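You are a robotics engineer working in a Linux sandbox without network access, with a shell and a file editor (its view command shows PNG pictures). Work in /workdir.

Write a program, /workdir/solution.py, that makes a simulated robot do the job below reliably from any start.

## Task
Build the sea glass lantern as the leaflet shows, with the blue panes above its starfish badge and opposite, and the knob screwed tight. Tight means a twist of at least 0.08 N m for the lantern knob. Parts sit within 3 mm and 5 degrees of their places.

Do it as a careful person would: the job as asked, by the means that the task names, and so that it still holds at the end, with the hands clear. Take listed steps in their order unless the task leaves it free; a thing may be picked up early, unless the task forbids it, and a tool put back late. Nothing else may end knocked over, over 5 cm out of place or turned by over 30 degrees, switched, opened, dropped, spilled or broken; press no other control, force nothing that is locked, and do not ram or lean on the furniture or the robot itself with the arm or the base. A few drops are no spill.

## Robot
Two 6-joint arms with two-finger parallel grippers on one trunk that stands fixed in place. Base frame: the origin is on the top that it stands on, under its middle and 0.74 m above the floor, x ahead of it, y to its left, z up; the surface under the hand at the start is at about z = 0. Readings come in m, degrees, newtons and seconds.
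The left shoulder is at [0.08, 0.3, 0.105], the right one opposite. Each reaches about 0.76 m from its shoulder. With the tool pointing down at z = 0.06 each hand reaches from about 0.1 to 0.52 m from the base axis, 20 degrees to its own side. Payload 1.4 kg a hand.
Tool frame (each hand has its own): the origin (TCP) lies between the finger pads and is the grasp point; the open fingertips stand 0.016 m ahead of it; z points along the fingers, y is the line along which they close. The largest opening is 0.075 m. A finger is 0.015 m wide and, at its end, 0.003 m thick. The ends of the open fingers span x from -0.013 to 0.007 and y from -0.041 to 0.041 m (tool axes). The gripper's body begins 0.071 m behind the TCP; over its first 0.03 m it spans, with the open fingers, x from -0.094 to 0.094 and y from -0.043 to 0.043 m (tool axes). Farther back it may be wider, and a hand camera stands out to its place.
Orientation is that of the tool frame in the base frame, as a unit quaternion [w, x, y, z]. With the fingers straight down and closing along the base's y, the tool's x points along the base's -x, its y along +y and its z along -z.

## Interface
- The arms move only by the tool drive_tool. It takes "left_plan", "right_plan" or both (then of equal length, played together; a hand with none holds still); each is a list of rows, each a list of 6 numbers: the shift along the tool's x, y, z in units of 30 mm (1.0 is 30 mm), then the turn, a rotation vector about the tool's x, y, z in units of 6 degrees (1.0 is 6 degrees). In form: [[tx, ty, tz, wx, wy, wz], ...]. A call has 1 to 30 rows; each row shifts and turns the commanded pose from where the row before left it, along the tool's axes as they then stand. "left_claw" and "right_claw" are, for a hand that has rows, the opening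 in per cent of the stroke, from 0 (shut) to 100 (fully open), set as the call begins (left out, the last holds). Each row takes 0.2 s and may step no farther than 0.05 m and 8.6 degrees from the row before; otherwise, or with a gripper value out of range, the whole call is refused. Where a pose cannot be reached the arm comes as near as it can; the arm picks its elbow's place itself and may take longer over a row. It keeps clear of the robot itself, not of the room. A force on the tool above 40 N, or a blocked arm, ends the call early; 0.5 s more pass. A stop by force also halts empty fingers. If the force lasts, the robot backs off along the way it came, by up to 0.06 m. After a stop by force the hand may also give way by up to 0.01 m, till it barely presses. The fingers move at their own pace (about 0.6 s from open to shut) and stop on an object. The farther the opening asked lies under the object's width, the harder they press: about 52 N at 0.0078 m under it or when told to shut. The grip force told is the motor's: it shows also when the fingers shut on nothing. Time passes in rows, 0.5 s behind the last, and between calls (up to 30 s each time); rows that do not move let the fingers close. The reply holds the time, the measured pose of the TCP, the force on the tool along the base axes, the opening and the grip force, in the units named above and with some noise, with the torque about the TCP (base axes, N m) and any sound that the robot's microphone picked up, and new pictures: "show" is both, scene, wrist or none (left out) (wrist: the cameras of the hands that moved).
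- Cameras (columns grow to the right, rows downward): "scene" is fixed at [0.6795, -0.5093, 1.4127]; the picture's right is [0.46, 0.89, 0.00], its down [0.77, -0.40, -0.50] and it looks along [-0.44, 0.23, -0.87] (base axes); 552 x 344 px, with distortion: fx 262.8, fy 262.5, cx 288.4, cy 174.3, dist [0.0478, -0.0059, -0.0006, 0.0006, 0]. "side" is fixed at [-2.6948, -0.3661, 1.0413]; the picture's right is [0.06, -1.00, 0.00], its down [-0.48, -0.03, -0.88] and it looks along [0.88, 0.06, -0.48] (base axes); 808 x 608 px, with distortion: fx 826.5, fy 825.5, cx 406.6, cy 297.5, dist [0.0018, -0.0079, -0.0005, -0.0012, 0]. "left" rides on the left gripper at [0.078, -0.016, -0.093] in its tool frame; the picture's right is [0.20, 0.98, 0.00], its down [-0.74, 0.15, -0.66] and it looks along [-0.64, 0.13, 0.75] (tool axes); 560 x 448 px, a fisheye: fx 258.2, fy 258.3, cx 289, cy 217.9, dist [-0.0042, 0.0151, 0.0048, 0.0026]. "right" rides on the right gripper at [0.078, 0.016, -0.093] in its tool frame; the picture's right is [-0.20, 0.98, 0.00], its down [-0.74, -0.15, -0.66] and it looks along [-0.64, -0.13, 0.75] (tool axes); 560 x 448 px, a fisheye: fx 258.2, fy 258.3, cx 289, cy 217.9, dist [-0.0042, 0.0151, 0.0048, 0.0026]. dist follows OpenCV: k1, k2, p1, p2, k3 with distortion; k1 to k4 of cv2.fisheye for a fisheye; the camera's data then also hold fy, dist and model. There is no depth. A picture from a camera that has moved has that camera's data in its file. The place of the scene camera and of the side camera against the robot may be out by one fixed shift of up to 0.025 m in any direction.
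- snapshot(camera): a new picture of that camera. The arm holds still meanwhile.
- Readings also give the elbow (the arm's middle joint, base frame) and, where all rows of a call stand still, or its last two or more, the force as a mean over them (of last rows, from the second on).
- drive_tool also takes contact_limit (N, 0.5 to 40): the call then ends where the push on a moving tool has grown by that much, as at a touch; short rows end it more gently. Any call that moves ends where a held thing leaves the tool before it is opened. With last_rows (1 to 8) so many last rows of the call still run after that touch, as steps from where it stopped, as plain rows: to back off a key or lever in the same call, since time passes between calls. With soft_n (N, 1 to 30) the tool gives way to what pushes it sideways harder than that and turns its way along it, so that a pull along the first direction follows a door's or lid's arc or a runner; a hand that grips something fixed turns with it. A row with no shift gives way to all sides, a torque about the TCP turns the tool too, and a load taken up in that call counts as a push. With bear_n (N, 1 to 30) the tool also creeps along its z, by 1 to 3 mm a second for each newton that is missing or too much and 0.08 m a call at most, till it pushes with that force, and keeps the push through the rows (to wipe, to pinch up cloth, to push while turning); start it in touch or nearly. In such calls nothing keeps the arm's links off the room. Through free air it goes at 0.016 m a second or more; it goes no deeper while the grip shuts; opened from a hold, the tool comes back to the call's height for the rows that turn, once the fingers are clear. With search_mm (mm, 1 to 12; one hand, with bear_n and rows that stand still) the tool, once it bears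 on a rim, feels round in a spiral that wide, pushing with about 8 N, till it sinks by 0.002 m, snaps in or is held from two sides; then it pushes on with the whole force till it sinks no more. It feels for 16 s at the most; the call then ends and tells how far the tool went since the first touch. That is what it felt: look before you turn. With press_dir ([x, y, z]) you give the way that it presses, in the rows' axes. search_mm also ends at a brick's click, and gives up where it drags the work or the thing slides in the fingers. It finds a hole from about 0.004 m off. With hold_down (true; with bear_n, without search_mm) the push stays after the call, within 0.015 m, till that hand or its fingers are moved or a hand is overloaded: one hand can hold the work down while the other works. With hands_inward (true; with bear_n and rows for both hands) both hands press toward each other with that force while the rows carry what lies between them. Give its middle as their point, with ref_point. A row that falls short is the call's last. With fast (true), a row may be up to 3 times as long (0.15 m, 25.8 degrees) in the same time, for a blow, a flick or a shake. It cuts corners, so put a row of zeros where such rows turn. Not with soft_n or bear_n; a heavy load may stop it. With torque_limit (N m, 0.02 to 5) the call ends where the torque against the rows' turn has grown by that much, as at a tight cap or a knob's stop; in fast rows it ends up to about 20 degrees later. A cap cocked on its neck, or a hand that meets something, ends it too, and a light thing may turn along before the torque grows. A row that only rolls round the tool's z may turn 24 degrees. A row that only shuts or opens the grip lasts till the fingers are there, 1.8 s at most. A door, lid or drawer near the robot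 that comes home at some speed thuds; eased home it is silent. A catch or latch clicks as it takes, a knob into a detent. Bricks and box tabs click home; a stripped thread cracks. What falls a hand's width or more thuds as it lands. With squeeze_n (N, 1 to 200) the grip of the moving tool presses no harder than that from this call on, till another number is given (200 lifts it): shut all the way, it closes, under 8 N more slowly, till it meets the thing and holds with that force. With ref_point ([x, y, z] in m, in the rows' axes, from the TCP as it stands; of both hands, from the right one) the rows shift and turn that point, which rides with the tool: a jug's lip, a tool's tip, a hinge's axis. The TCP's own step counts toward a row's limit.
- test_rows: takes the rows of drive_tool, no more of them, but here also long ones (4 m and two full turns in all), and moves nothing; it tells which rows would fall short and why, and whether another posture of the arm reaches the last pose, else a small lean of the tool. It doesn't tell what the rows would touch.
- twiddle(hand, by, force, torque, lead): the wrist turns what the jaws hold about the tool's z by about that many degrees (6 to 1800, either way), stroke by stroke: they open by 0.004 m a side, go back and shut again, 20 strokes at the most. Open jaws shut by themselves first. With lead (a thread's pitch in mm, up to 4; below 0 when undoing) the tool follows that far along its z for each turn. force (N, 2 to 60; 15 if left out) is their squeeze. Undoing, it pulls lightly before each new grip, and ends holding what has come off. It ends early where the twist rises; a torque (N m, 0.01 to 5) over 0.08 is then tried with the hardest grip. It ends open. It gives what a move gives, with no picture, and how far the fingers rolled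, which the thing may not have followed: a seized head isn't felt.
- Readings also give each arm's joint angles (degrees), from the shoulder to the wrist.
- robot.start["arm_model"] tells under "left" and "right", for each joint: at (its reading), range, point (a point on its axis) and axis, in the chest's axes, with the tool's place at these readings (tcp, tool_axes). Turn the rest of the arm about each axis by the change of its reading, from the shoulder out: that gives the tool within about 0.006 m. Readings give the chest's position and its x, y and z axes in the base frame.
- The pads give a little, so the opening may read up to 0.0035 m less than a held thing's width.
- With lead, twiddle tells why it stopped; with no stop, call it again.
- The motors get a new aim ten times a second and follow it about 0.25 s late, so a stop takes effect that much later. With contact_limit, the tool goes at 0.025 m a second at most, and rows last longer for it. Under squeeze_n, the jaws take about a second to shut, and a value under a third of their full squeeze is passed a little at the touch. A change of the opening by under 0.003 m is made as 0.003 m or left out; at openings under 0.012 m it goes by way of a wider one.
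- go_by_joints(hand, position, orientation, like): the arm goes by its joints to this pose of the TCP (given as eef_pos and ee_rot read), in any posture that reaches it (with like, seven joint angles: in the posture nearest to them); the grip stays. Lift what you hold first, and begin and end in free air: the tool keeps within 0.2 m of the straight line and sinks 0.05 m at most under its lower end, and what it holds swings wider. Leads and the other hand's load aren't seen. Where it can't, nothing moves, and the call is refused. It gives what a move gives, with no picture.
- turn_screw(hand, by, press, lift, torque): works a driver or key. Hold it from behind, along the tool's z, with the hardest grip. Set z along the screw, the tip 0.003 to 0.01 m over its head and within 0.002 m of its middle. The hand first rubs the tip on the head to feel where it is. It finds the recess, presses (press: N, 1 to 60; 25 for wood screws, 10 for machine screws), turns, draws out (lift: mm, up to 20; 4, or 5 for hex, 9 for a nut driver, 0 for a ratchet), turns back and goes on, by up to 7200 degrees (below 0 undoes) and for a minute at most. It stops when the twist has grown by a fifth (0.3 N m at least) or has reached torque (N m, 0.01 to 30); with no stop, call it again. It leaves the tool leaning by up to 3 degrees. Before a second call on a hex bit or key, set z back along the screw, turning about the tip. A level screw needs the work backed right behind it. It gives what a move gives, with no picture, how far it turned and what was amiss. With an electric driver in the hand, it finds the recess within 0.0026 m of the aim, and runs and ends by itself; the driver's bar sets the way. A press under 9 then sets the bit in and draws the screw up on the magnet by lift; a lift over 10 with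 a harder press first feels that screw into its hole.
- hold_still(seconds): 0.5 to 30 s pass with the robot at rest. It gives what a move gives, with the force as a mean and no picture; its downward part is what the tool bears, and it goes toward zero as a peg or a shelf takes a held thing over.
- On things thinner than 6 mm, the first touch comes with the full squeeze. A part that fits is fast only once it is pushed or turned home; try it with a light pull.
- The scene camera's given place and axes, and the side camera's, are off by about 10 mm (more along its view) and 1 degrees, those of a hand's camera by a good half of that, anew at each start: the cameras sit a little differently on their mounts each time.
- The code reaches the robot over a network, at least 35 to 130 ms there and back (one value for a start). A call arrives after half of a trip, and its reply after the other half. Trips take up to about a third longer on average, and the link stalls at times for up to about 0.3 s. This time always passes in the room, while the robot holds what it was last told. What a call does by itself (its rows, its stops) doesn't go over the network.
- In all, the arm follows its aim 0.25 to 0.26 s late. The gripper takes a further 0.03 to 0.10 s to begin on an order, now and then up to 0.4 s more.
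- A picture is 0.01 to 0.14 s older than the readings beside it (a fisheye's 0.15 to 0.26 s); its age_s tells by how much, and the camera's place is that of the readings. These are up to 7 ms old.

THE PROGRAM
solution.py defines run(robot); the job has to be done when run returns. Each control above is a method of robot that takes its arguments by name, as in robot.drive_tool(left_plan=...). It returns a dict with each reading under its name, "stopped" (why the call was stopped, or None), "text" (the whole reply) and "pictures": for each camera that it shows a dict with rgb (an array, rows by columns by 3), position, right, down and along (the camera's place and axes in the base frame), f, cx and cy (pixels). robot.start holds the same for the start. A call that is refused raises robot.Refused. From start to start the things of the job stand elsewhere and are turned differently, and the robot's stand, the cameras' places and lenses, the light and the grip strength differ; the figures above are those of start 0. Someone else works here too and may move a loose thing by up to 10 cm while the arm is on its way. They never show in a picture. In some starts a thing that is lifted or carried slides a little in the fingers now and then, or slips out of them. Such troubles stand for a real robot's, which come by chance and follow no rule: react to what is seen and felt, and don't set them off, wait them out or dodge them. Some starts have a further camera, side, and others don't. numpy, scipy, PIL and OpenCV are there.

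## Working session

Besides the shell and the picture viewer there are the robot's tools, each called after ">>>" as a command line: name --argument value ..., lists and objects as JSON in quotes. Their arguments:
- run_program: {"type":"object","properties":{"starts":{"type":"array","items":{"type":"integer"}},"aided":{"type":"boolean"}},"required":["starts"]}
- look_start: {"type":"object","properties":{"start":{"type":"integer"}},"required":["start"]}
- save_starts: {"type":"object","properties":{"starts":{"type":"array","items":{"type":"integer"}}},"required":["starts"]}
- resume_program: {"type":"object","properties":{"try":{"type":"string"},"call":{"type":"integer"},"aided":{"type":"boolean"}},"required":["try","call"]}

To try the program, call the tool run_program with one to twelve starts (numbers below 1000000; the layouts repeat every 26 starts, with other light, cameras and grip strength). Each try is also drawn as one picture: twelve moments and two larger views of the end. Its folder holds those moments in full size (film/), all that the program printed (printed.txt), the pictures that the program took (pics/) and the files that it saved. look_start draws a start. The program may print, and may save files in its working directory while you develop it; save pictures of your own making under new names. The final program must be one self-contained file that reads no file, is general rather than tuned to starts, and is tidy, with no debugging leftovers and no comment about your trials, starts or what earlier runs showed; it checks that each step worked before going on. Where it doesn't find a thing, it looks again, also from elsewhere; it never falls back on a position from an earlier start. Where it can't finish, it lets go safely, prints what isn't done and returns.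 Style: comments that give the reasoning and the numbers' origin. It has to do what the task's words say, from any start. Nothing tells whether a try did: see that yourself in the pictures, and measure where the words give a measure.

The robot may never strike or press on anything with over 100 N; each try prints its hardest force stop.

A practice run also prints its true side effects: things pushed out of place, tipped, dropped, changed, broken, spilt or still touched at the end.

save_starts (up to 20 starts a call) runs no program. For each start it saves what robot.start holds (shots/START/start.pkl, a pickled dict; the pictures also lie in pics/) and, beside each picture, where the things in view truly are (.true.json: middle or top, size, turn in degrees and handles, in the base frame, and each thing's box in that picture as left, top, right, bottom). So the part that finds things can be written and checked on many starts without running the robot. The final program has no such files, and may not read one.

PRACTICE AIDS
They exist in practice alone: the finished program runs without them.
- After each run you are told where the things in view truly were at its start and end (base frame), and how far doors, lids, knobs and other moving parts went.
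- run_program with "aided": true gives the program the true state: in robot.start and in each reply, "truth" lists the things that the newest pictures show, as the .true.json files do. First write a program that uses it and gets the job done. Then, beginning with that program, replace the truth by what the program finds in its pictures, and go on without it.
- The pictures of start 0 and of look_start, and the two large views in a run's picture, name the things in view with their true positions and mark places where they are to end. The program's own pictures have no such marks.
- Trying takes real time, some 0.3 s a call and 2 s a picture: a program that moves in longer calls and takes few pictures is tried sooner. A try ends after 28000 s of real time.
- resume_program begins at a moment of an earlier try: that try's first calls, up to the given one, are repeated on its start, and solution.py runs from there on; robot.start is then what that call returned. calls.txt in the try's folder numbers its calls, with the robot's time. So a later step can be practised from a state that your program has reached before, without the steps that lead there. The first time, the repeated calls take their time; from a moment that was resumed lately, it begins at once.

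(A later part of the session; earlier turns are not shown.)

>>> run_program --starts '[1041,1043,1044,1050,1051,1056,1059,1060,1061,1063,1064,1066]' --aided false

```text
start 1041: the program ran to its end; ended at 1068 s after 454 calls; force stops 0; side effects: none; picture: runs/034_start1041/film.png
truly, at the start (base frame, m): lantern post middle [0.587, -0.454, 0.069], turned -45.0 degrees; lantern post middle [0.626, -0.414, 0.069], turned -45.0 degrees; lantern post middle [0.666, -0.375, 0.069], turned -45.0 degrees; lantern post middle [0.706, -0.335, 0.069], turned -45.0 degrees; blue mosaic pane middle [0.255, 0.122, 0.055], turned -44.0 degrees; green mosaic pane middle [0.138, 0.001, 0.055], turned -44.0 degrees; green mosaic pane middle [0.216, 0.081, 0.055], turned -44.0 degrees; blue mosaic pane middle [0.177, 0.041, 0.055], turned -44.0 degrees; brass candle holder middle [0.213, -0.059, 0.019], turned -44.0 degrees; battery candle middle [0.265, -0.11, 0.037], turned -44.0 degrees; lantern top frame middle [0.322, 0.002, 0.013], turned -44.0 degrees; lantern roof middle [0.576, -0.265, 0.039], turned -45.0 degrees; lantern knob middle [0.5, -0.325, 0.024], turned -1.0 degrees; lantern base middle [0.398, -0.175, 0.019], turned -45.0 degrees; lantern post board middle [0.578, -0.327, 0.012], turned -45.0 degrees; lantern pane board middle [0.249, 0.01, 0.011], turned -44.0 degrees
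truly, at the end (base frame, m): lantern post middle [0.33, -0.175, 0.075], turned 45.0 degrees; lantern post middle [0.398, -0.243, 0.075], turned 45.0 degrees; lantern post middle [0.398, -0.107, 0.075], turned 45.0 degrees; lantern post middle [0.466, -0.175, 0.075], turned 45.0 degrees; blue mosaic pane middle [0.364, -0.208, 0.079], turned 134.0 degrees; green mosaic pane middle [0.432, -0.209, 0.079], turned -136.0 degrees; green mosaic pane middle [0.365, -0.14, 0.079], turned -136.0 degrees; blue mosaic pane middle [0.433, -0.141, 0.079], turned 134.0 degrees; brass candle holder middle [0.398, -0.175, 0.043], turned 94.0 degrees; battery candle middle [0.397, -0.175, 0.065], turned -160.0 degrees; lantern top frame middle [0.398, -0.175, 0.132], turned -46.0 degrees; lantern roof middle [0.398, -0.175, 0.159], turned -47.0 degrees; lantern knob middle [0.398, -0.175, 0.197], turned 19.0 degrees; lantern base middle [0.398, -0.175, 0.019], turned -45.0 degrees; lantern pane board middle [0.249, 0.01, 0.011], turned -44.0 degrees; lantern leaflet middle [0.555, 0.06, 0.133], turned -45.0 degrees

start 1043: the program ran to its end; ended at 1212 s after 502 calls; force stops 0; side effects: none; picture: runs/034_start1043/film.png
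truly, at the start (base frame, m): lantern post middle [0.587, -0.454, 0.069], turned -45.0 degrees; lantern post middle [0.626, -0.414, 0.069], turned -45.0 degrees; lantern post middle [0.666, -0.375, 0.069], turned -45.0 degrees; lantern post middle [0.706, -0.335, 0.069], turned -45.0 degrees; blue mosaic pane middle [0.253, 0.117, 0.055], turned -45.0 degrees; green mosaic pane middle [0.134, -0.001, 0.055], turned -45.0 degrees; green mosaic pane middle [0.214, 0.078, 0.055], turned -45.0 degrees; blue mosaic pane middle [0.174, 0.038, 0.055], turned -45.0 degrees; brass candle holder middle [0.209, -0.063, 0.019], turned -45.0 degrees; battery candle middle [0.207, -0.188, 0.019], turned 141.0 degrees; lantern top frame middle [0.319, -0.004, 0.013], turned -45.0 degrees; lantern roof middle [0.538, -0.315, 0.039], turned 133.0 degrees; lantern knob middle [0.399, -0.407, 0.016], turned -62.0 degrees; lantern base middle [0.398, -0.175, 0.019], turned -45.0 degrees; lantern post board middle [0.578, -0.327, 0.012], turned -45.0 degrees; nautilus plaque middle [0.37, -0.203, -0.147], turned -45.0 degrees
truly, at the end (base frame, m): lantern post middle [0.33, -0.174, 0.075], turned 46.0 degrees; lantern post middle [0.398, -0.242, 0.075], turned 45.0 degrees; lantern post middle [0.398, -0.107, 0.075], turned 45.0 degrees; lantern post middle [0.466, -0.175, 0.075], turned 45.0 degrees; blue mosaic pane middle [0.364, -0.208, 0.079], turned 134.0 degrees; green mosaic pane middle [0.432, -0.209, 0.079], turned -136.0 degrees; green mosaic pane middle [0.365, -0.14, 0.079], turned -136.0 degrees; blue mosaic pane middle [0.432, -0.141, 0.079], turned 134.0 degrees; brass candle holder middle [0.398, -0.174, 0.043], turned -79.0 degrees; battery candle middle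 [0.398, -0.173, 0.065], turned -124.0 degrees; lantern top frame middle [0.398, -0.175, 0.132], turned -46.0 degrees; lantern roof middle [0.398, -0.175, 0.159], turned 133.0 degrees; lantern knob middle [0.398, -0.175, 0.197], turned -35.0 degrees; lantern base middle [0.398, -0.175, 0.019], turned -45.0 degrees; lantern pane board middle [0.246, 0.005, 0.011], turned -45.0 degrees; lantern post board middle [0.579, -0.327, 0.012], turned -45.0 degrees

start 1044: the program ran to its end; ended at 1405 s after 622 calls; force stops 0; side effects: none; picture: runs/034_start1044/film.png
truly, at the start (base frame, m): lantern post middle [0.587, -0.525, 0.069], turned -45.0 degrees; lantern post middle [0.626, -0.485, 0.069], turned -45.0 degrees; lantern post middle [0.666, -0.445, 0.069], turned -45.0 degrees; lantern post middle [0.706, -0.406, 0.069], turned -45.0 degrees; blue mosaic pane middle [0.253, 0.047, 0.055], turned -45.0 degrees; green mosaic pane middle [0.134, -0.072, 0.055], turned -45.0 degrees; green mosaic pane middle [0.214, 0.007, 0.055], turned -45.0 degrees; blue mosaic pane middle [0.174, -0.033, 0.055], turned -45.0 degrees; brass candle holder middle [0.082, -0.084, 0.017], turned -134.0 degrees; battery candle middle [0.247, -0.208, 0.037], turned 53.0 degrees; lantern top frame middle [0.319, -0.074, 0.013], turned -45.0 degrees; lantern roof middle [0.576, -0.336, 0.039], turned -45.0 degrees; lantern knob middle [0.455, -0.383, 0.024], turned -170.0 degrees; lantern pane board middle [0.246, -0.065, 0.011], turned -45.0 degrees; lantern leaflet middle [0.567, -0.03, 0.133], turned -46.0 degrees; lantern base middle [0.398, -0.245, 0.019], turned -45.0 degrees
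truly, at the end (base frame, m): lantern post middle [0.33, -0.245, 0.075], turned 45.0 degrees; lantern post middle [0.398, -0.313, 0.075], turned -45.0 degrees; lantern post middle [0.398, -0.177, 0.075], turned 45.0 degrees; lantern post middle [0.466, -0.245, 0.075], turned 45.0 degrees; blue mosaic pane middle [0.364, -0.279, 0.079], turned 134.0 degrees; green mosaic pane middle [0.432, -0.28, 0.079], turned -136.0 degrees; green mosaic pane middle [0.365, -0.211, 0.079], turned -136.0 degrees; blue mosaic pane middle [0.433, -0.212, 0.079], turned 134.0 degrees; brass candle holder middle [0.397, -0.245, 0.043], turned 0.0 degrees; battery candle middle [0.397, -0.245, 0.065], turned -11.0 degrees; lantern top frame middle [0.398, -0.245, 0.132], turned -46.0 degrees; lantern roof middle [0.398, -0.245, 0.159], turned -47.0 degrees; lantern knob middle [0.398, -0.245, 0.197], turned 168.0 degrees; lantern base middle [0.398, -0.245, 0.019], turned -45.0 degrees; lantern pane board middle [0.246, -0.065, 0.011], turned -45.0 degrees; lantern post board middle [0.579, -0.397, 0.012], turned -45.0 degrees

start 1050: the program ran to its end; ended at 1673 s after 760 calls; force stops 0; side effects: none; picture: runs/034_start1050/film.png
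truly, at the start (base frame, m): lantern post middle [0.587, -0.454, 0.069], turned -45.0 degrees; lantern post middle [0.626, -0.414, 0.069], turned -45.0 degrees; lantern post middle [0.666, -0.375, 0.069], turned -45.0 degrees; lantern post middle [0.706, -0.335, 0.069], turned -45.0 degrees; blue mosaic pane middle [0.253, 0.117, 0.055], turned -45.0 degrees; green mosaic pane middle [0.134, -0.001, 0.055], turned -45.0 degrees; green mosaic pane middle [0.214, 0.078, 0.055], turned -45.0 degrees; blue mosaic pane middle [0.174, 0.038, 0.055], turned -45.0 degrees; brass candle holder middle [0.209, -0.063, 0.019], turned -45.0 degrees; battery candle middle [0.26, -0.115, 0.037], turned -45.0 degrees; lantern top frame middle [0.303, -0.006, 0.013], turned 132.0 degrees; lantern roof middle [0.576, -0.265, 0.039], turned -45.0 degrees; lantern knob middle [0.407, -0.398, 0.016], turned -76.0 degrees; lantern base middle [0.398, -0.175, 0.019], turned -45.0 degrees; lantern post board middle [0.578, -0.327, 0.012], turned -45.0 degrees; lantern pane board middle [0.246, 0.006, 0.011], turned -45.0 degrees
truly, at the end (base frame, m): lantern post middle [0.33, -0.175, 0.075], turned 44.0 degrees; lantern post middle [0.427, -0.214, 0.067], turned 45.0 degrees; lantern post middle [0.398, -0.107, 0.075], turned 45.0 degrees; lantern post middle [0.467, -0.174, 0.075], turned 45.0 degrees; blue mosaic pane middle [0.305, -0.282, 0.002], turned 130.0 degrees; green mosaic pane middle [0.134, -0.001, 0.055], turned -45.0 degrees; green mosaic pane middle [0.214, 0.078, 0.055], turned -45.0 degrees; blue mosaic pane middle [0.432, -0.14, 0.079], turned 136.0 degrees; brass candle holder middle [0.399, -0.174, 0.043], turned 11.0 degrees; battery candle middle [0.4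, -0.174, 0.065], turned -141.0 degrees; lantern top frame middle [0.303, -0.006, 0.013], turned 132.0 degrees; lantern roof middle [0.577, -0.265, 0.039], turned -45.0 degrees; lantern knob middle [0.407, -0.398, 0.016], turned -76.0 degrees; lantern base middle [0.398, -0.175, 0.019], turned -45.0 degrees; lantern pane board middle [0.246, 0.006, 0.011], turned -45.0 degrees; lantern post board middle [0.579, -0.327, 0.012], turned -45.0 degrees
Stopped: blue pane: the hand finds no way to take the blue pane to its place. Not done: fit 1 x blue pane, fit 2 x green pane, fit 1 x top frame, fit 1 x roof, fit 1 x knob, tighten the knob

start 1051: the program ran to its end; ended at 1078 s after 471 calls; force stops 0; side effects: none; picture: runs/034_start1051/film.png
truly, at the start (base frame, m): lantern post middle [0.587, -0.454, 0.069], turned -45.0 degrees; lantern post middle [0.626, -0.414, 0.069], turned -45.0 degrees; lantern post middle [0.666, -0.375, 0.069], turned -45.0 degrees; lantern post middle [0.706, -0.335, 0.069], turned -45.0 degrees; blue mosaic pane middle [0.253, 0.117, 0.055], turned -45.0 degrees; green mosaic pane middle [0.134, -0.001, 0.055], turned -45.0 degrees; green mosaic pane middle [0.214, 0.078, 0.055], turned -45.0 degrees; blue mosaic pane middle [0.174, 0.038, 0.055], turned -45.0 degrees; battery candle middle [0.21, -0.151, 0.033], turned 115.0 degrees; lantern top frame middle [0.32, -0.032, 0.013], turned -131.0 degrees; lantern roof middle [0.576, -0.265, 0.039], turned -45.0 degrees; lantern knob middle [0.451, -0.363, 0.024], turned -39.0 degrees; lantern base middle [0.398, -0.175, 0.019], turned -45.0 degrees; lantern post board middle [0.578, -0.327, 0.012], turned -45.0 degrees; lantern pane board middle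 [0.246, 0.006, 0.011], turned -45.0 degrees; lantern leaflet middle [0.612, -0.005, 0.133], turned -46.0 degrees
truly, at the end (base frame, m): lantern post middle [0.33, -0.175, 0.075], turned 46.0 degrees; lantern post middle [0.398, -0.242, 0.075], turned 45.0 degrees; lantern post middle [0.398, -0.107, 0.075], turned 45.0 degrees; lantern post middle [0.466, -0.175, 0.075], turned 45.0 degrees; blue mosaic pane middle [0.364, -0.208, 0.079], turned 134.0 degrees; green mosaic pane middle [0.432, -0.209, 0.079], turned -136.0 degrees; green mosaic pane middle [0.365, -0.14, 0.079], turned -136.0 degrees; blue mosaic pane middle [0.433, -0.141, 0.079], turned 134.0 degrees; battery candle middle [0.398, -0.174, 0.065], turned -8.0 degrees; lantern top frame middle [0.398, -0.175, 0.132], turned -136.0 degrees; lantern roof middle [0.398, -0.175, 0.159], turned -47.0 degrees; lantern knob middle [0.398, -0.175, 0.197], turned -110.0 degrees; lantern base middle [0.398, -0.175, 0.019], turned -45.0 degrees; lantern pane board middle [0.246, 0.006, 0.011], turned -45.0 degrees; lantern post board middle [0.579, -0.327, 0.012], turned -45.0 degrees; lantern leaflet middle [0.612, -0.005, 0.133], turned -46.0 degrees

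start 1056: the program ran to its end; ended at 1059 s after 454 calls; force stops 0; side effects: none; picture: runs/034_start1056/film.png
truly, at the start (base frame, m): lantern post middle [0.587, -0.454, 0.069], turned -45.0 degrees; lantern post middle [0.626, -0.414, 0.069], turned -45.0 degrees; lantern post middle [0.666, -0.375, 0.069], turned -45.0 degrees; lantern post middle [0.706, -0.335, 0.069], turned -45.0 degrees; blue mosaic pane middle [0.253, 0.117, 0.055], turned -45.0 degrees; green mosaic pane middle [0.134, -0.001, 0.055], turned -45.0 degrees; green mosaic pane middle [0.214, 0.078, 0.055], turned -45.0 degrees; blue mosaic pane middle [0.174, 0.038, 0.055], turned -45.0 degrees; brass candle holder middle [0.209, -0.063, 0.019], turned -45.0 degrees; battery candle middle [0.237, -0.211, 0.019], turned -39.0 degrees; lantern top frame middle [0.319, -0.004, 0.013], turned -45.0 degrees; lantern roof middle [0.576, -0.265, 0.039], turned -45.0 degrees; lantern knob middle [0.496, -0.381, 0.024], turned -83.0 degrees; lantern base middle [0.398, -0.175, 0.019], turned -45.0 degrees; lantern post board middle [0.578, -0.327, 0.012], turned -45.0 degrees; lantern pane board middle [0.246, 0.006, 0.011], turned -45.0 degrees
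truly, at the end (base frame, m): lantern post middle [0.33, -0.175, 0.075], turned 46.0 degrees; lantern post middle [0.398, -0.242, 0.075], turned 45.0 degrees; lantern post middle [0.398, -0.107, 0.075], turned 45.0 degrees; lantern post middle [0.466, -0.175, 0.075], turned 45.0 degrees; blue mosaic pane middle [0.364, -0.208, 0.079], turned 134.0 degrees; green mosaic pane middle [0.432, -0.209, 0.079], turned -136.0 degrees; green mosaic pane middle [0.365, -0.14, 0.079], turned -136.0 degrees; blue mosaic pane middle [0.432, -0.141, 0.079], turned 134.0 degrees; battery candle middle [0.398, -0.174, 0.065], turned 139.0 degrees; lantern top frame middle [0.398, -0.175, 0.132], turned -46.0 degrees; lantern roof middle [0.398, -0.175, 0.159], turned -47.0 degrees; lantern knob middle [0.398, -0.175, 0.197], turned -64.0 degrees; lantern base middle [0.398, -0.175, 0.019], turned -45.0 degrees; lantern pane board middle [0.246, 0.006, 0.011], turned -45.0 degrees; lantern leaflet middle [0.554, 0.042, 0.133], turned -44.0 degrees; lantern post board middle [0.579, -0.327, 0.012], turned -45.0 degrees

start 1059: the program ran to its end; ended at 1400 s after 566 calls; force stops 0; side effects: none; picture: runs/034_start1059/film.png
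truly, at the start (base frame, m): lantern post middle [0.587, -0.454, 0.069], turned -45.0 degrees; lantern post middle [0.626, -0.414, 0.069], turned -45.0 degrees; lantern post middle [0.666, -0.375, 0.069], turned -45.0 degrees; lantern post middle [0.706, -0.335, 0.069], turned -45.0 degrees; blue mosaic pane middle [0.253, 0.117, 0.055], turned -45.0 degrees; green mosaic pane middle [0.134, -0.001, 0.055], turned -45.0 degrees; green mosaic pane middle [0.214, 0.078, 0.055], turned -45.0 degrees; blue mosaic pane middle [0.174, 0.038, 0.055], turned -45.0 degrees; brass candle holder middle [0.261, -0.094, 0.019], turned -131.0 degrees; battery candle middle [0.185, -0.172, 0.019], turned -43.0 degrees; lantern top frame middle [0.329, 0.013, 0.013], turned 133.0 degrees; lantern roof middle [0.516, -0.307, 0.039], turned 136.0 degrees; lantern knob middle [0.394, -0.408, 0.016], turned -12.0 degrees; lantern base middle [0.398, -0.175, 0.019], turned -45.0 degrees; lantern post board middle [0.578, -0.327, 0.012], turned -45.0 degrees; lantern pane board middle [0.246, 0.006, 0.011], turned -45.0 degrees
truly, at the end (base frame, m): lantern post middle [0.33, -0.175, 0.075], turned 45.0 degrees; lantern post middle [0.398, -0.242, 0.075], turned 45.0 degrees; lantern post middle [0.398, -0.107, 0.075], turned -45.0 degrees; lantern post middle [0.466, -0.175, 0.075], turned 45.0 degrees; blue mosaic pane middle [0.432, -0.141, 0.079], turned 135.0 degrees; green mosaic pane middle [0.134, -0.001, 0.055], turned -45.0 degrees; green mosaic pane middle [0.214, 0.078, 0.055], turned -45.0 degrees; blue mosaic pane middle [0.174, 0.038, 0.055], turned -45.0 degrees; brass candle holder middle [0.398, -0.174, 0.043], turned 164.0 degrees; battery candle middle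 [0.398, -0.174, 0.065], turned 54.0 degrees; lantern top frame middle [0.329, 0.014, 0.013], turned 133.0 degrees; lantern roof middle [0.517, -0.307, 0.039], turned 137.0 degrees; lantern knob middle [0.394, -0.408, 0.016], turned -12.0 degrees; lantern base middle [0.398, -0.175, 0.019], turned -45.0 degrees; lantern pane board middle [0.246, 0.006, 0.011], turned -45.0 degrees; lantern leaflet middle [0.65, -0.028, 0.133], turned -46.0 degrees
Stopped: blue pane: the blue pane is not to be seen. Not done: fit 1 x blue pane, fit 2 x green pane, fit 1 x top frame, fit 1 x roof, fit 1 x knob, tighten the knob

start 1060: the program ran to its end; ended at 1064 s after 443 calls; force stops 0; side effects: none; picture: runs/034_start1060/film.png
truly, at the start (base frame, m): lantern post middle [0.604, -0.468, 0.069], turned -44.0 degrees; lantern post middle [0.642, -0.427, 0.069], turned -44.0 degrees; lantern post middle [0.681, -0.387, 0.069], turned -44.0 degrees; lantern post middle [0.72, -0.346, 0.069], turned -44.0 degrees; blue mosaic pane middle [0.253, 0.117, 0.055], turned -45.0 degrees; green mosaic pane middle [0.134, -0.001, 0.055], turned -45.0 degrees; green mosaic pane middle [0.214, 0.078, 0.055], turned -45.0 degrees; blue mosaic pane middle [0.174, 0.038, 0.055], turned -45.0 degrees; brass candle holder middle [0.209, -0.063, 0.019], turned -45.0 degrees; battery candle middle [0.272, -0.108, 0.037], turned 58.0 degrees; lantern top frame middle [0.319, -0.004, 0.013], turned -45.0 degrees; lantern roof middle [0.583, -0.268, 0.039], turned 71.0 degrees; lantern knob middle [0.494, -0.406, 0.024], turned -14.0 degrees; lantern pane board middle [0.246, 0.006, 0.011], turned -45.0 degrees; lantern leaflet middle [0.605, 0.002, 0.133],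 turned -46.0 degrees
truly, at the end (base frame, m): lantern post middle [0.33, -0.175, 0.075], turned 45.0 degrees; lantern post middle [0.398, -0.243, 0.075], turned 45.0 degrees; lantern post middle [0.399, -0.107, 0.075], turned 45.0 degrees; lantern post middle [0.466, -0.175, 0.075], turned 45.0 degrees; blue mosaic pane middle [0.364, -0.208, 0.079], turned 134.0 degrees; green mosaic pane middle [0.432, -0.209, 0.079], turned -136.0 degrees; green mosaic pane middle [0.364, -0.14, 0.079], turned -136.0 degrees; blue mosaic pane middle [0.432, -0.141, 0.079], turned 134.0 degrees; lantern top frame middle [0.398, -0.175, 0.132], turned -46.0 degrees; lantern roof middle [0.398, -0.175, 0.159], turned 43.0 degrees; lantern knob middle [0.398, -0.175, 0.197], turned -68.0 degrees; lantern base middle [0.398, -0.175, 0.019], turned -45.0 degrees; lantern pane board middle [0.246, 0.006, 0.011], turned -45.0 degrees; lantern post board middle [0.593, -0.341, 0.012], turned -44.0 degrees; lantern leaflet middle [0.605, 0.002, 0.133], turned -46.0 degrees

start 1061: the program ran to its end; ended at 1193 s after 508 calls; force stops 0; side effects: none; picture: runs/034_start1061/film.png
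truly, at the start (base frame, m): lantern post middle [0.605, -0.464, 0.069], turned -38.0 degrees; lantern post middle [0.64, -0.42, 0.069], turned -38.0 degrees; lantern post middle [0.675, -0.376, 0.069], turned -38.0 degrees; lantern post middle [0.709, -0.332, 0.069], turned -38.0 degrees; blue mosaic pane middle [0.253, 0.117, 0.055], turned -45.0 degrees; green mosaic pane middle [0.134, -0.001, 0.055], turned -45.0 degrees; green mosaic pane middle [0.214, 0.078, 0.055], turned -45.0 degrees; blue mosaic pane middle [0.174, 0.038, 0.055], turned -45.0 degrees; battery candle middle [0.254, -0.128, 0.037], turned -100.0 degrees; lantern top frame middle [0.319, -0.004, 0.013], turned -45.0 degrees; lantern roof middle [0.573, -0.278, 0.039], turned -38.0 degrees; lantern knob middle [0.463, -0.34, 0.024], turned 176.0 degrees; lantern base middle [0.398, -0.175, 0.019], turned -45.0 degrees; lantern post board middle [0.582, -0.339, 0.012], turned -38.0 degrees; lantern pane board middle [0.246, 0.006, 0.011], turned -45.0 degrees; lantern leaflet middle [0.654, -0.029, 0.133], turned -46.0 degrees
truly, at the end (base frame, m): lantern post middle [0.33, -0.175, 0.075], turned 45.0 degrees; lantern post middle [0.398, -0.243, 0.075], turned 45.0 degrees; lantern post middle [0.398, -0.107, 0.075], turned 45.0 degrees; lantern post middle [0.466, -0.175, 0.075], turned 45.0 degrees; blue mosaic pane middle [0.364, -0.208, 0.079], turned 134.0 degrees; green mosaic pane middle [0.432, -0.209, 0.079], turned -136.0 degrees; green mosaic pane middle [0.365, -0.14, 0.079], turned -136.0 degrees; blue mosaic pane middle [0.433, -0.141, 0.079], turned 134.0 degrees; battery candle middle [0.398, -0.176, 0.065], turned -19.0 degrees; lantern top frame middle [0.398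, -0.175, 0.132], turned -46.0 degrees; lantern roof middle [0.398, -0.175, 0.159], turned -47.0 degrees; lantern knob middle [0.398, -0.175, 0.197], turned -160.0 degrees; lantern base middle [0.398, -0.175, 0.019], turned -45.0 degrees; lantern pane board middle [0.246, 0.006, 0.011], turned -45.0 degrees; lantern leaflet middle [0.654, -0.029, 0.133], turned -46.0 degrees; lantern post board middle [0.582, -0.339, 0.012], turned -38.0 degrees

start 1063: the program ran to its end; ended at 1148 s after 479 calls; force stops 0; side effects: none; picture: runs/034_start1063/film.png
truly, at the start (base frame, m): lantern post middle [0.587, -0.454, 0.069], turned -45.0 degrees; lantern post middle [0.626, -0.414, 0.069], turned -45.0 degrees; lantern post middle [0.666, -0.375, 0.069], turned -45.0 degrees; lantern post middle [0.706, -0.335, 0.069], turned -45.0 degrees; blue mosaic pane middle [0.253, 0.117, 0.055], turned -45.0 degrees; green mosaic pane middle [0.134, -0.001, 0.055], turned -45.0 degrees; green mosaic pane middle [0.214, 0.078, 0.055], turned -45.0 degrees; blue mosaic pane middle [0.174, 0.038, 0.055], turned -45.0 degrees; brass candle holder middle [0.209, -0.063, 0.019], turned -45.0 degrees; battery candle middle [0.256, -0.126, 0.037], turned 164.0 degrees; lantern top frame middle [0.319, -0.004, 0.013], turned -45.0 degrees; lantern roof middle [0.576, -0.265, 0.039], turned -45.0 degrees; lantern knob middle [0.455, -0.337, 0.024], turned -7.0 degrees; lantern base middle [0.398, -0.175, 0.019], turned -45.0 degrees; lantern post board middle [0.578, -0.327, 0.012], turned -45.0 degrees; lantern pane board middle [0.246, 0.006, 0.011], turned -45.0 degrees
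truly, at the end (base frame, m): lantern post middle [0.33, -0.175, 0.075], turned 45.0 degrees; lantern post middle [0.398, -0.243, 0.075], turned 45.0 degrees; lantern post middle [0.398, -0.107, 0.075], turned 45.0 degrees; lantern post middle [0.466, -0.174, 0.075], turned 45.0 degrees; blue mosaic pane middle [0.365, -0.209, 0.079], turned 135.0 degrees; green mosaic pane middle [0.432, -0.208, 0.079], turned -135.0 degrees; green mosaic pane middle [0.364, -0.141, 0.079], turned -134.0 degrees; blue mosaic pane middle [0.432, -0.14, 0.079], turned 136.0 degrees; brass candle holder middle [0.398, -0.174, 0.043], turned -36.0 degrees; battery candle middle [0.397, -0.174, 0.065], turned 139.0 degrees; lantern top frame middle [0.398, -0.175, 0.132], turned -44.0 degrees; lantern roof middle [0.398, -0.175, 0.159], turned -44.0 degrees; lantern knob middle [0.398, -0.175, 0.197], turned 18.0 degrees; lantern base middle [0.398, -0.175, 0.019], turned -45.0 degrees; lantern pane board middle [0.248, 0.009, 0.011], turned -46.0 degrees; lantern leaflet middle [0.619, -0.012, 0.133], turned -43.0 degrees

start 1064: the program ran to its end; ended at 1061 s after 463 calls; force stops 0; side effects: none; picture: runs/034_start1064/film.png
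truly, at the start (base frame, m): lantern post middle [0.593, -0.46, 0.069], turned -44.0 degrees; lantern post middle [0.632, -0.42, 0.069], turned -44.0 degrees; lantern post middle [0.671, -0.38, 0.069], turned -44.0 degrees; lantern post middle [0.71, -0.339, 0.069], turned -44.0 degrees; blue mosaic pane middle [0.254, 0.114, 0.055], turned -46.0 degrees; green mosaic pane middle [0.133, -0.003, 0.055], turned -46.0 degrees; green mosaic pane middle [0.214, 0.075, 0.055], turned -46.0 degrees; blue mosaic pane middle [0.173, 0.036, 0.055], turned -46.0 degrees; brass candle holder middle [0.206, -0.066, 0.019], turned -46.0 degrees; battery candle middle [0.235, -0.143, 0.037], turned -92.0 degrees; lantern top frame middle [0.317, -0.008, 0.013], turned -46.0 degrees; lantern roof middle [0.609, -0.292, 0.039], turned 129.0 degrees; lantern knob middle [0.464, -0.359, 0.024], turned 164.0 degrees; lantern base middle [0.398, -0.175, 0.019], turned -45.0 degrees; lantern post board middle [0.582, -0.333, 0.012], turned -44.0 degrees; lantern pane board middle [0.245, 0.002, 0.011], turned -46.0 degrees
truly, at the end (base frame, m): lantern post middle [0.33, -0.175, 0.075], turned 46.0 degrees; lantern post middle [0.398, -0.242, 0.075], turned 45.0 degrees; lantern post middle [0.398, -0.107, 0.075], turned 45.0 degrees; lantern post middle [0.466, -0.175, 0.075], turned 45.0 degrees; blue mosaic pane middle [0.364, -0.208, 0.079], turned 134.0 degrees; green mosaic pane middle [0.432, -0.209, 0.079], turned -136.0 degrees; green mosaic pane middle [0.365, -0.14, 0.079], turned -136.0 degrees; blue mosaic pane middle [0.433, -0.141, 0.079], turned 134.0 degrees; brass candle holder middle [0.398, -0.174, 0.043], turned -47.0 degrees; battery candle middle [0.398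, -0.173, 0.065], turned 156.0 degrees; lantern top frame middle [0.398, -0.175, 0.132], turned -46.0 degrees; lantern roof middle [0.398, -0.175, 0.159], turned 133.0 degrees; lantern knob middle [0.398, -0.175, 0.197], turned -172.0 degrees; lantern base middle [0.398, -0.175, 0.019], turned -45.0 degrees; lantern pane board middle [0.245, 0.002, 0.011], turned -46.0 degrees; lantern post board middle [0.583, -0.333, 0.012], turned -44.0 degrees

start 1066: the program ran to its end; ended at 1101 s after 462 calls; force stops 0; side effects: none; picture: runs/034_start1066/film.png
truly, at the start (base frame, m): lantern post middle [0.587, -0.454, 0.069], turned -45.0 degrees; lantern post middle [0.626, -0.414, 0.069], turned -45.0 degrees; lantern post middle [0.666, -0.375, 0.069], turned -45.0 degrees; lantern post middle [0.706, -0.335, 0.069], turned -45.0 degrees; blue mosaic pane middle [0.253, 0.117, 0.055], turned -45.0 degrees; green mosaic pane middle [0.134, -0.001, 0.055], turned -45.0 degrees; green mosaic pane middle [0.214, 0.078, 0.055], turned -45.0 degrees; blue mosaic pane middle [0.174, 0.038, 0.055], turned -45.0 degrees; brass candle holder middle [0.209, -0.063, 0.019], turned -45.0 degrees; battery candle middle [0.26, -0.115, 0.037], turned -45.0 degrees; lantern top frame middle [0.319, -0.004, 0.013], turned -45.0 degrees; lantern roof middle [0.576, -0.265, 0.039], turned -45.0 degrees; lantern knob middle [0.415, -0.378, 0.014], turned -37.0 degrees; lantern base middle [0.398, -0.175, 0.019], turned -45.0 degrees; lantern post board middle [0.578, -0.327, 0.012], turned -45.0 degrees; lantern pane board middle [0.246, 0.006, 0.011], turned -45.0 degrees
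truly, at the end (base frame, m): lantern post middle [0.33, -0.175, 0.075], turned 45.0 degrees; lantern post middle [0.398, -0.242, 0.075], turned 45.0 degrees; lantern post middle [0.398, -0.107, 0.075], turned 45.0 degrees; lantern post middle [0.466, -0.175, 0.075], turned 45.0 degrees; blue mosaic pane middle [0.364, -0.208, 0.079], turned 134.0 degrees; green mosaic pane middle [0.432, -0.209, 0.079], turned -136.0 degrees; green mosaic pane middle [0.365, -0.14, 0.079], turned -136.0 degrees; blue mosaic pane middle [0.433, -0.141, 0.079], turned 134.0 degrees; battery candle middle [0.396, -0.175, 0.065], turned -70.0 degrees; lantern top frame middle [0.398, -0.175, 0.132], turned -46.0 degrees; lantern roof middle [0.398, -0.175, 0.159], turned -47.0 degrees; lantern knob middle [0.398, -0.175, 0.197], turned 23.0 degrees; lantern base middle [0.398, -0.175, 0.019], turned -45.0 degrees; lantern pane board middle [0.246, 0.006, 0.011], turned -45.0 degrees; lantern post board middle [0.579, -0.327, 0.012], turned -45.0 degrees; lantern leaflet middle [0.555, 0.055, 0.133], turned -45.0 degrees
```

```bash
cd /workdir; ls runs/034_start1059 runs/034_start1059/pics | head -20; ls runs/034_start1059/pics | wc -l; sed -n 150,160p runs/034_start1059/calls.txt | cut -c1-250
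```

```text
runs/034_start1059:
calls.txt
film
film.png
pics
printed.txt
solution.py

runs/034_start1059/pics:
000_left.json
000_left.png
000_right.json
000_right.png
000_scene.json
000_scene.png
000_side.json
000_side.png
003_right.json
003_right.png
006_right.json
548
150 414.4 s drive_tool
151 416.6 s drive_tool
152 418.9 s drive_tool
153 419.8 s go_by_joints
154 424.9 s drive_tool
155 427.2 s drive_tool
156 429.2 s drive_tool
157 430.7 s drive_tool
158 432.1 s drive_tool
159 433.8 s drive_tool
160 435.6 s drive_tool
```

View /workdir/runs/034_start1059/film.png

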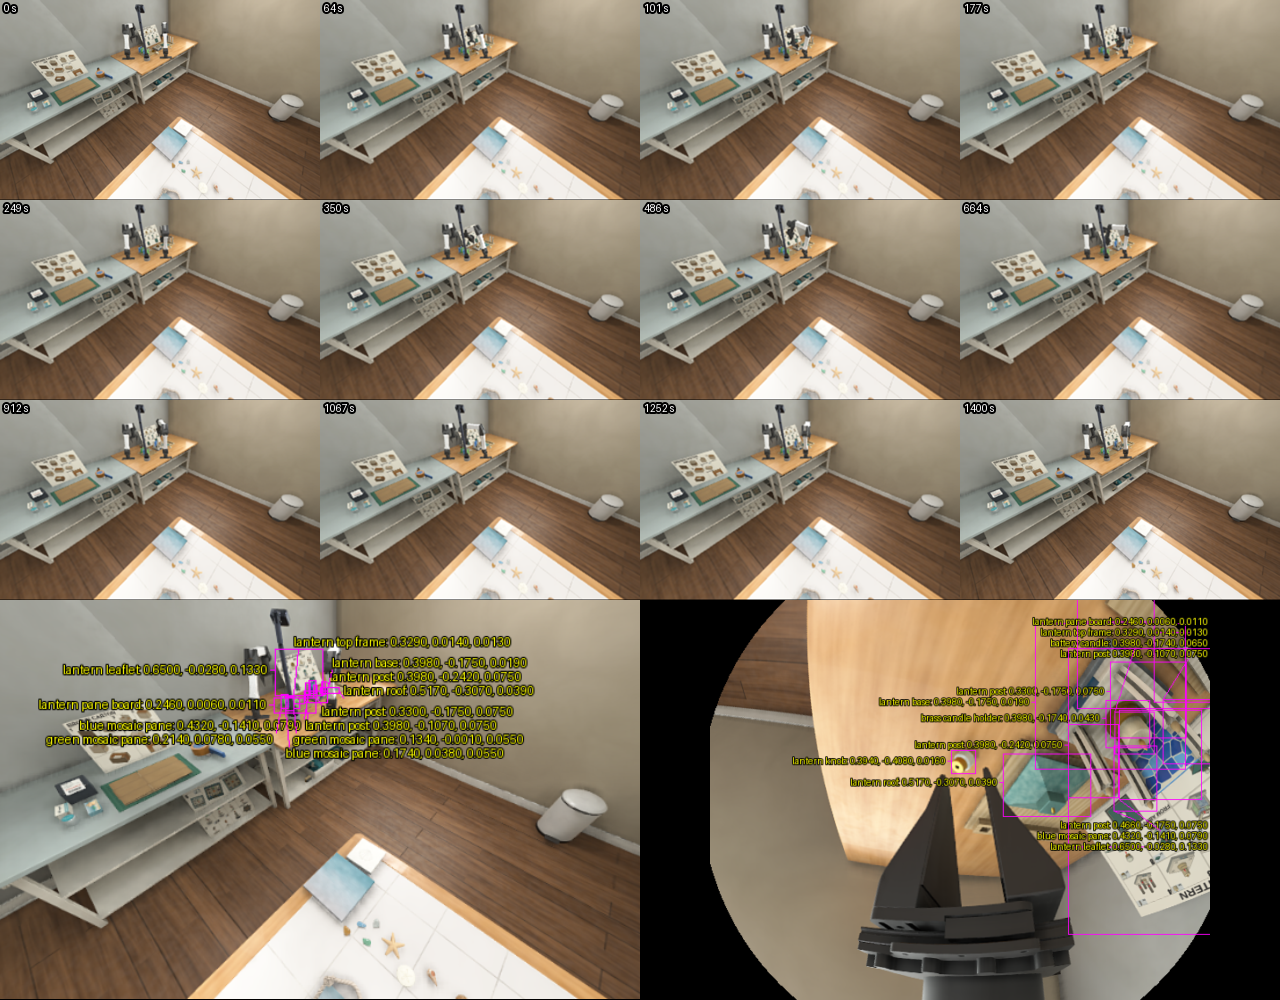

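View /workdir/runs/034_start1050/film.png

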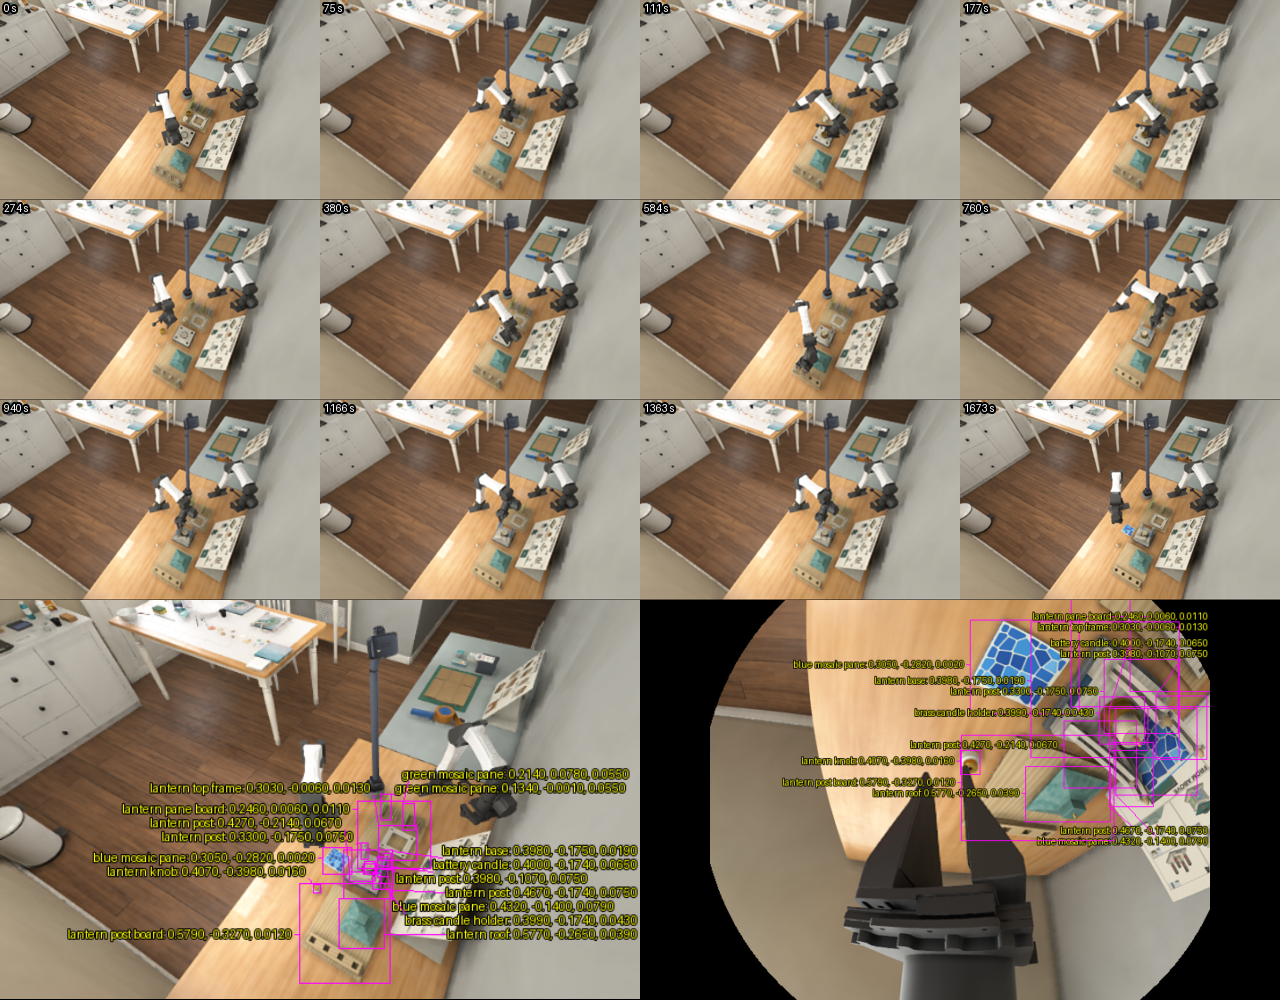

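```bash
cd /workdir && ls runs | tail -15 && wc -l src/*.py && cat runs/034_start1059/printed.txt && cat runs/034_start1050/printed.txt
```

```text
033_start223
033_start225
033_start244
034_start1041
034_start1043
034_start1044
034_start1050
034_start1051
034_start1056
034_start1059
034_start1060
034_start1061
034_start1063
034_start1064
034_start1066
   102 src/a_geom.py
   184 src/b_shape.py
    89 src/c_view.py
   191 src/d_parts.py
    90 src/e_belief.py
   131 src/f_chain.py
   113 src/g_fit.py
   176 src/h_search.py
   317 src/i_world.py
   205 src/j_plan.py
   176 src/k_arm.py
   155 src/l_kit.py
   145 src/m_grip.py
   201 src/n_move.py
   401 src/o_job.py
    83 src/z_debug.py
  2759 total
Stopped: blue pane: the blue pane is not to be seen. Not done: fit 1 x blue pane, fit 2 x green pane, fit 1 x top frame, fit 1 x roof, fit 1 x knob, tighten the knob
Stopped: blue pane: the hand finds no way to take the blue pane to its place. Not done: fit 1 x blue pane, fit 2 x green pane, fit 1 x top frame, fit 1 x roof, fit 1 x knob, tighten the knob
```

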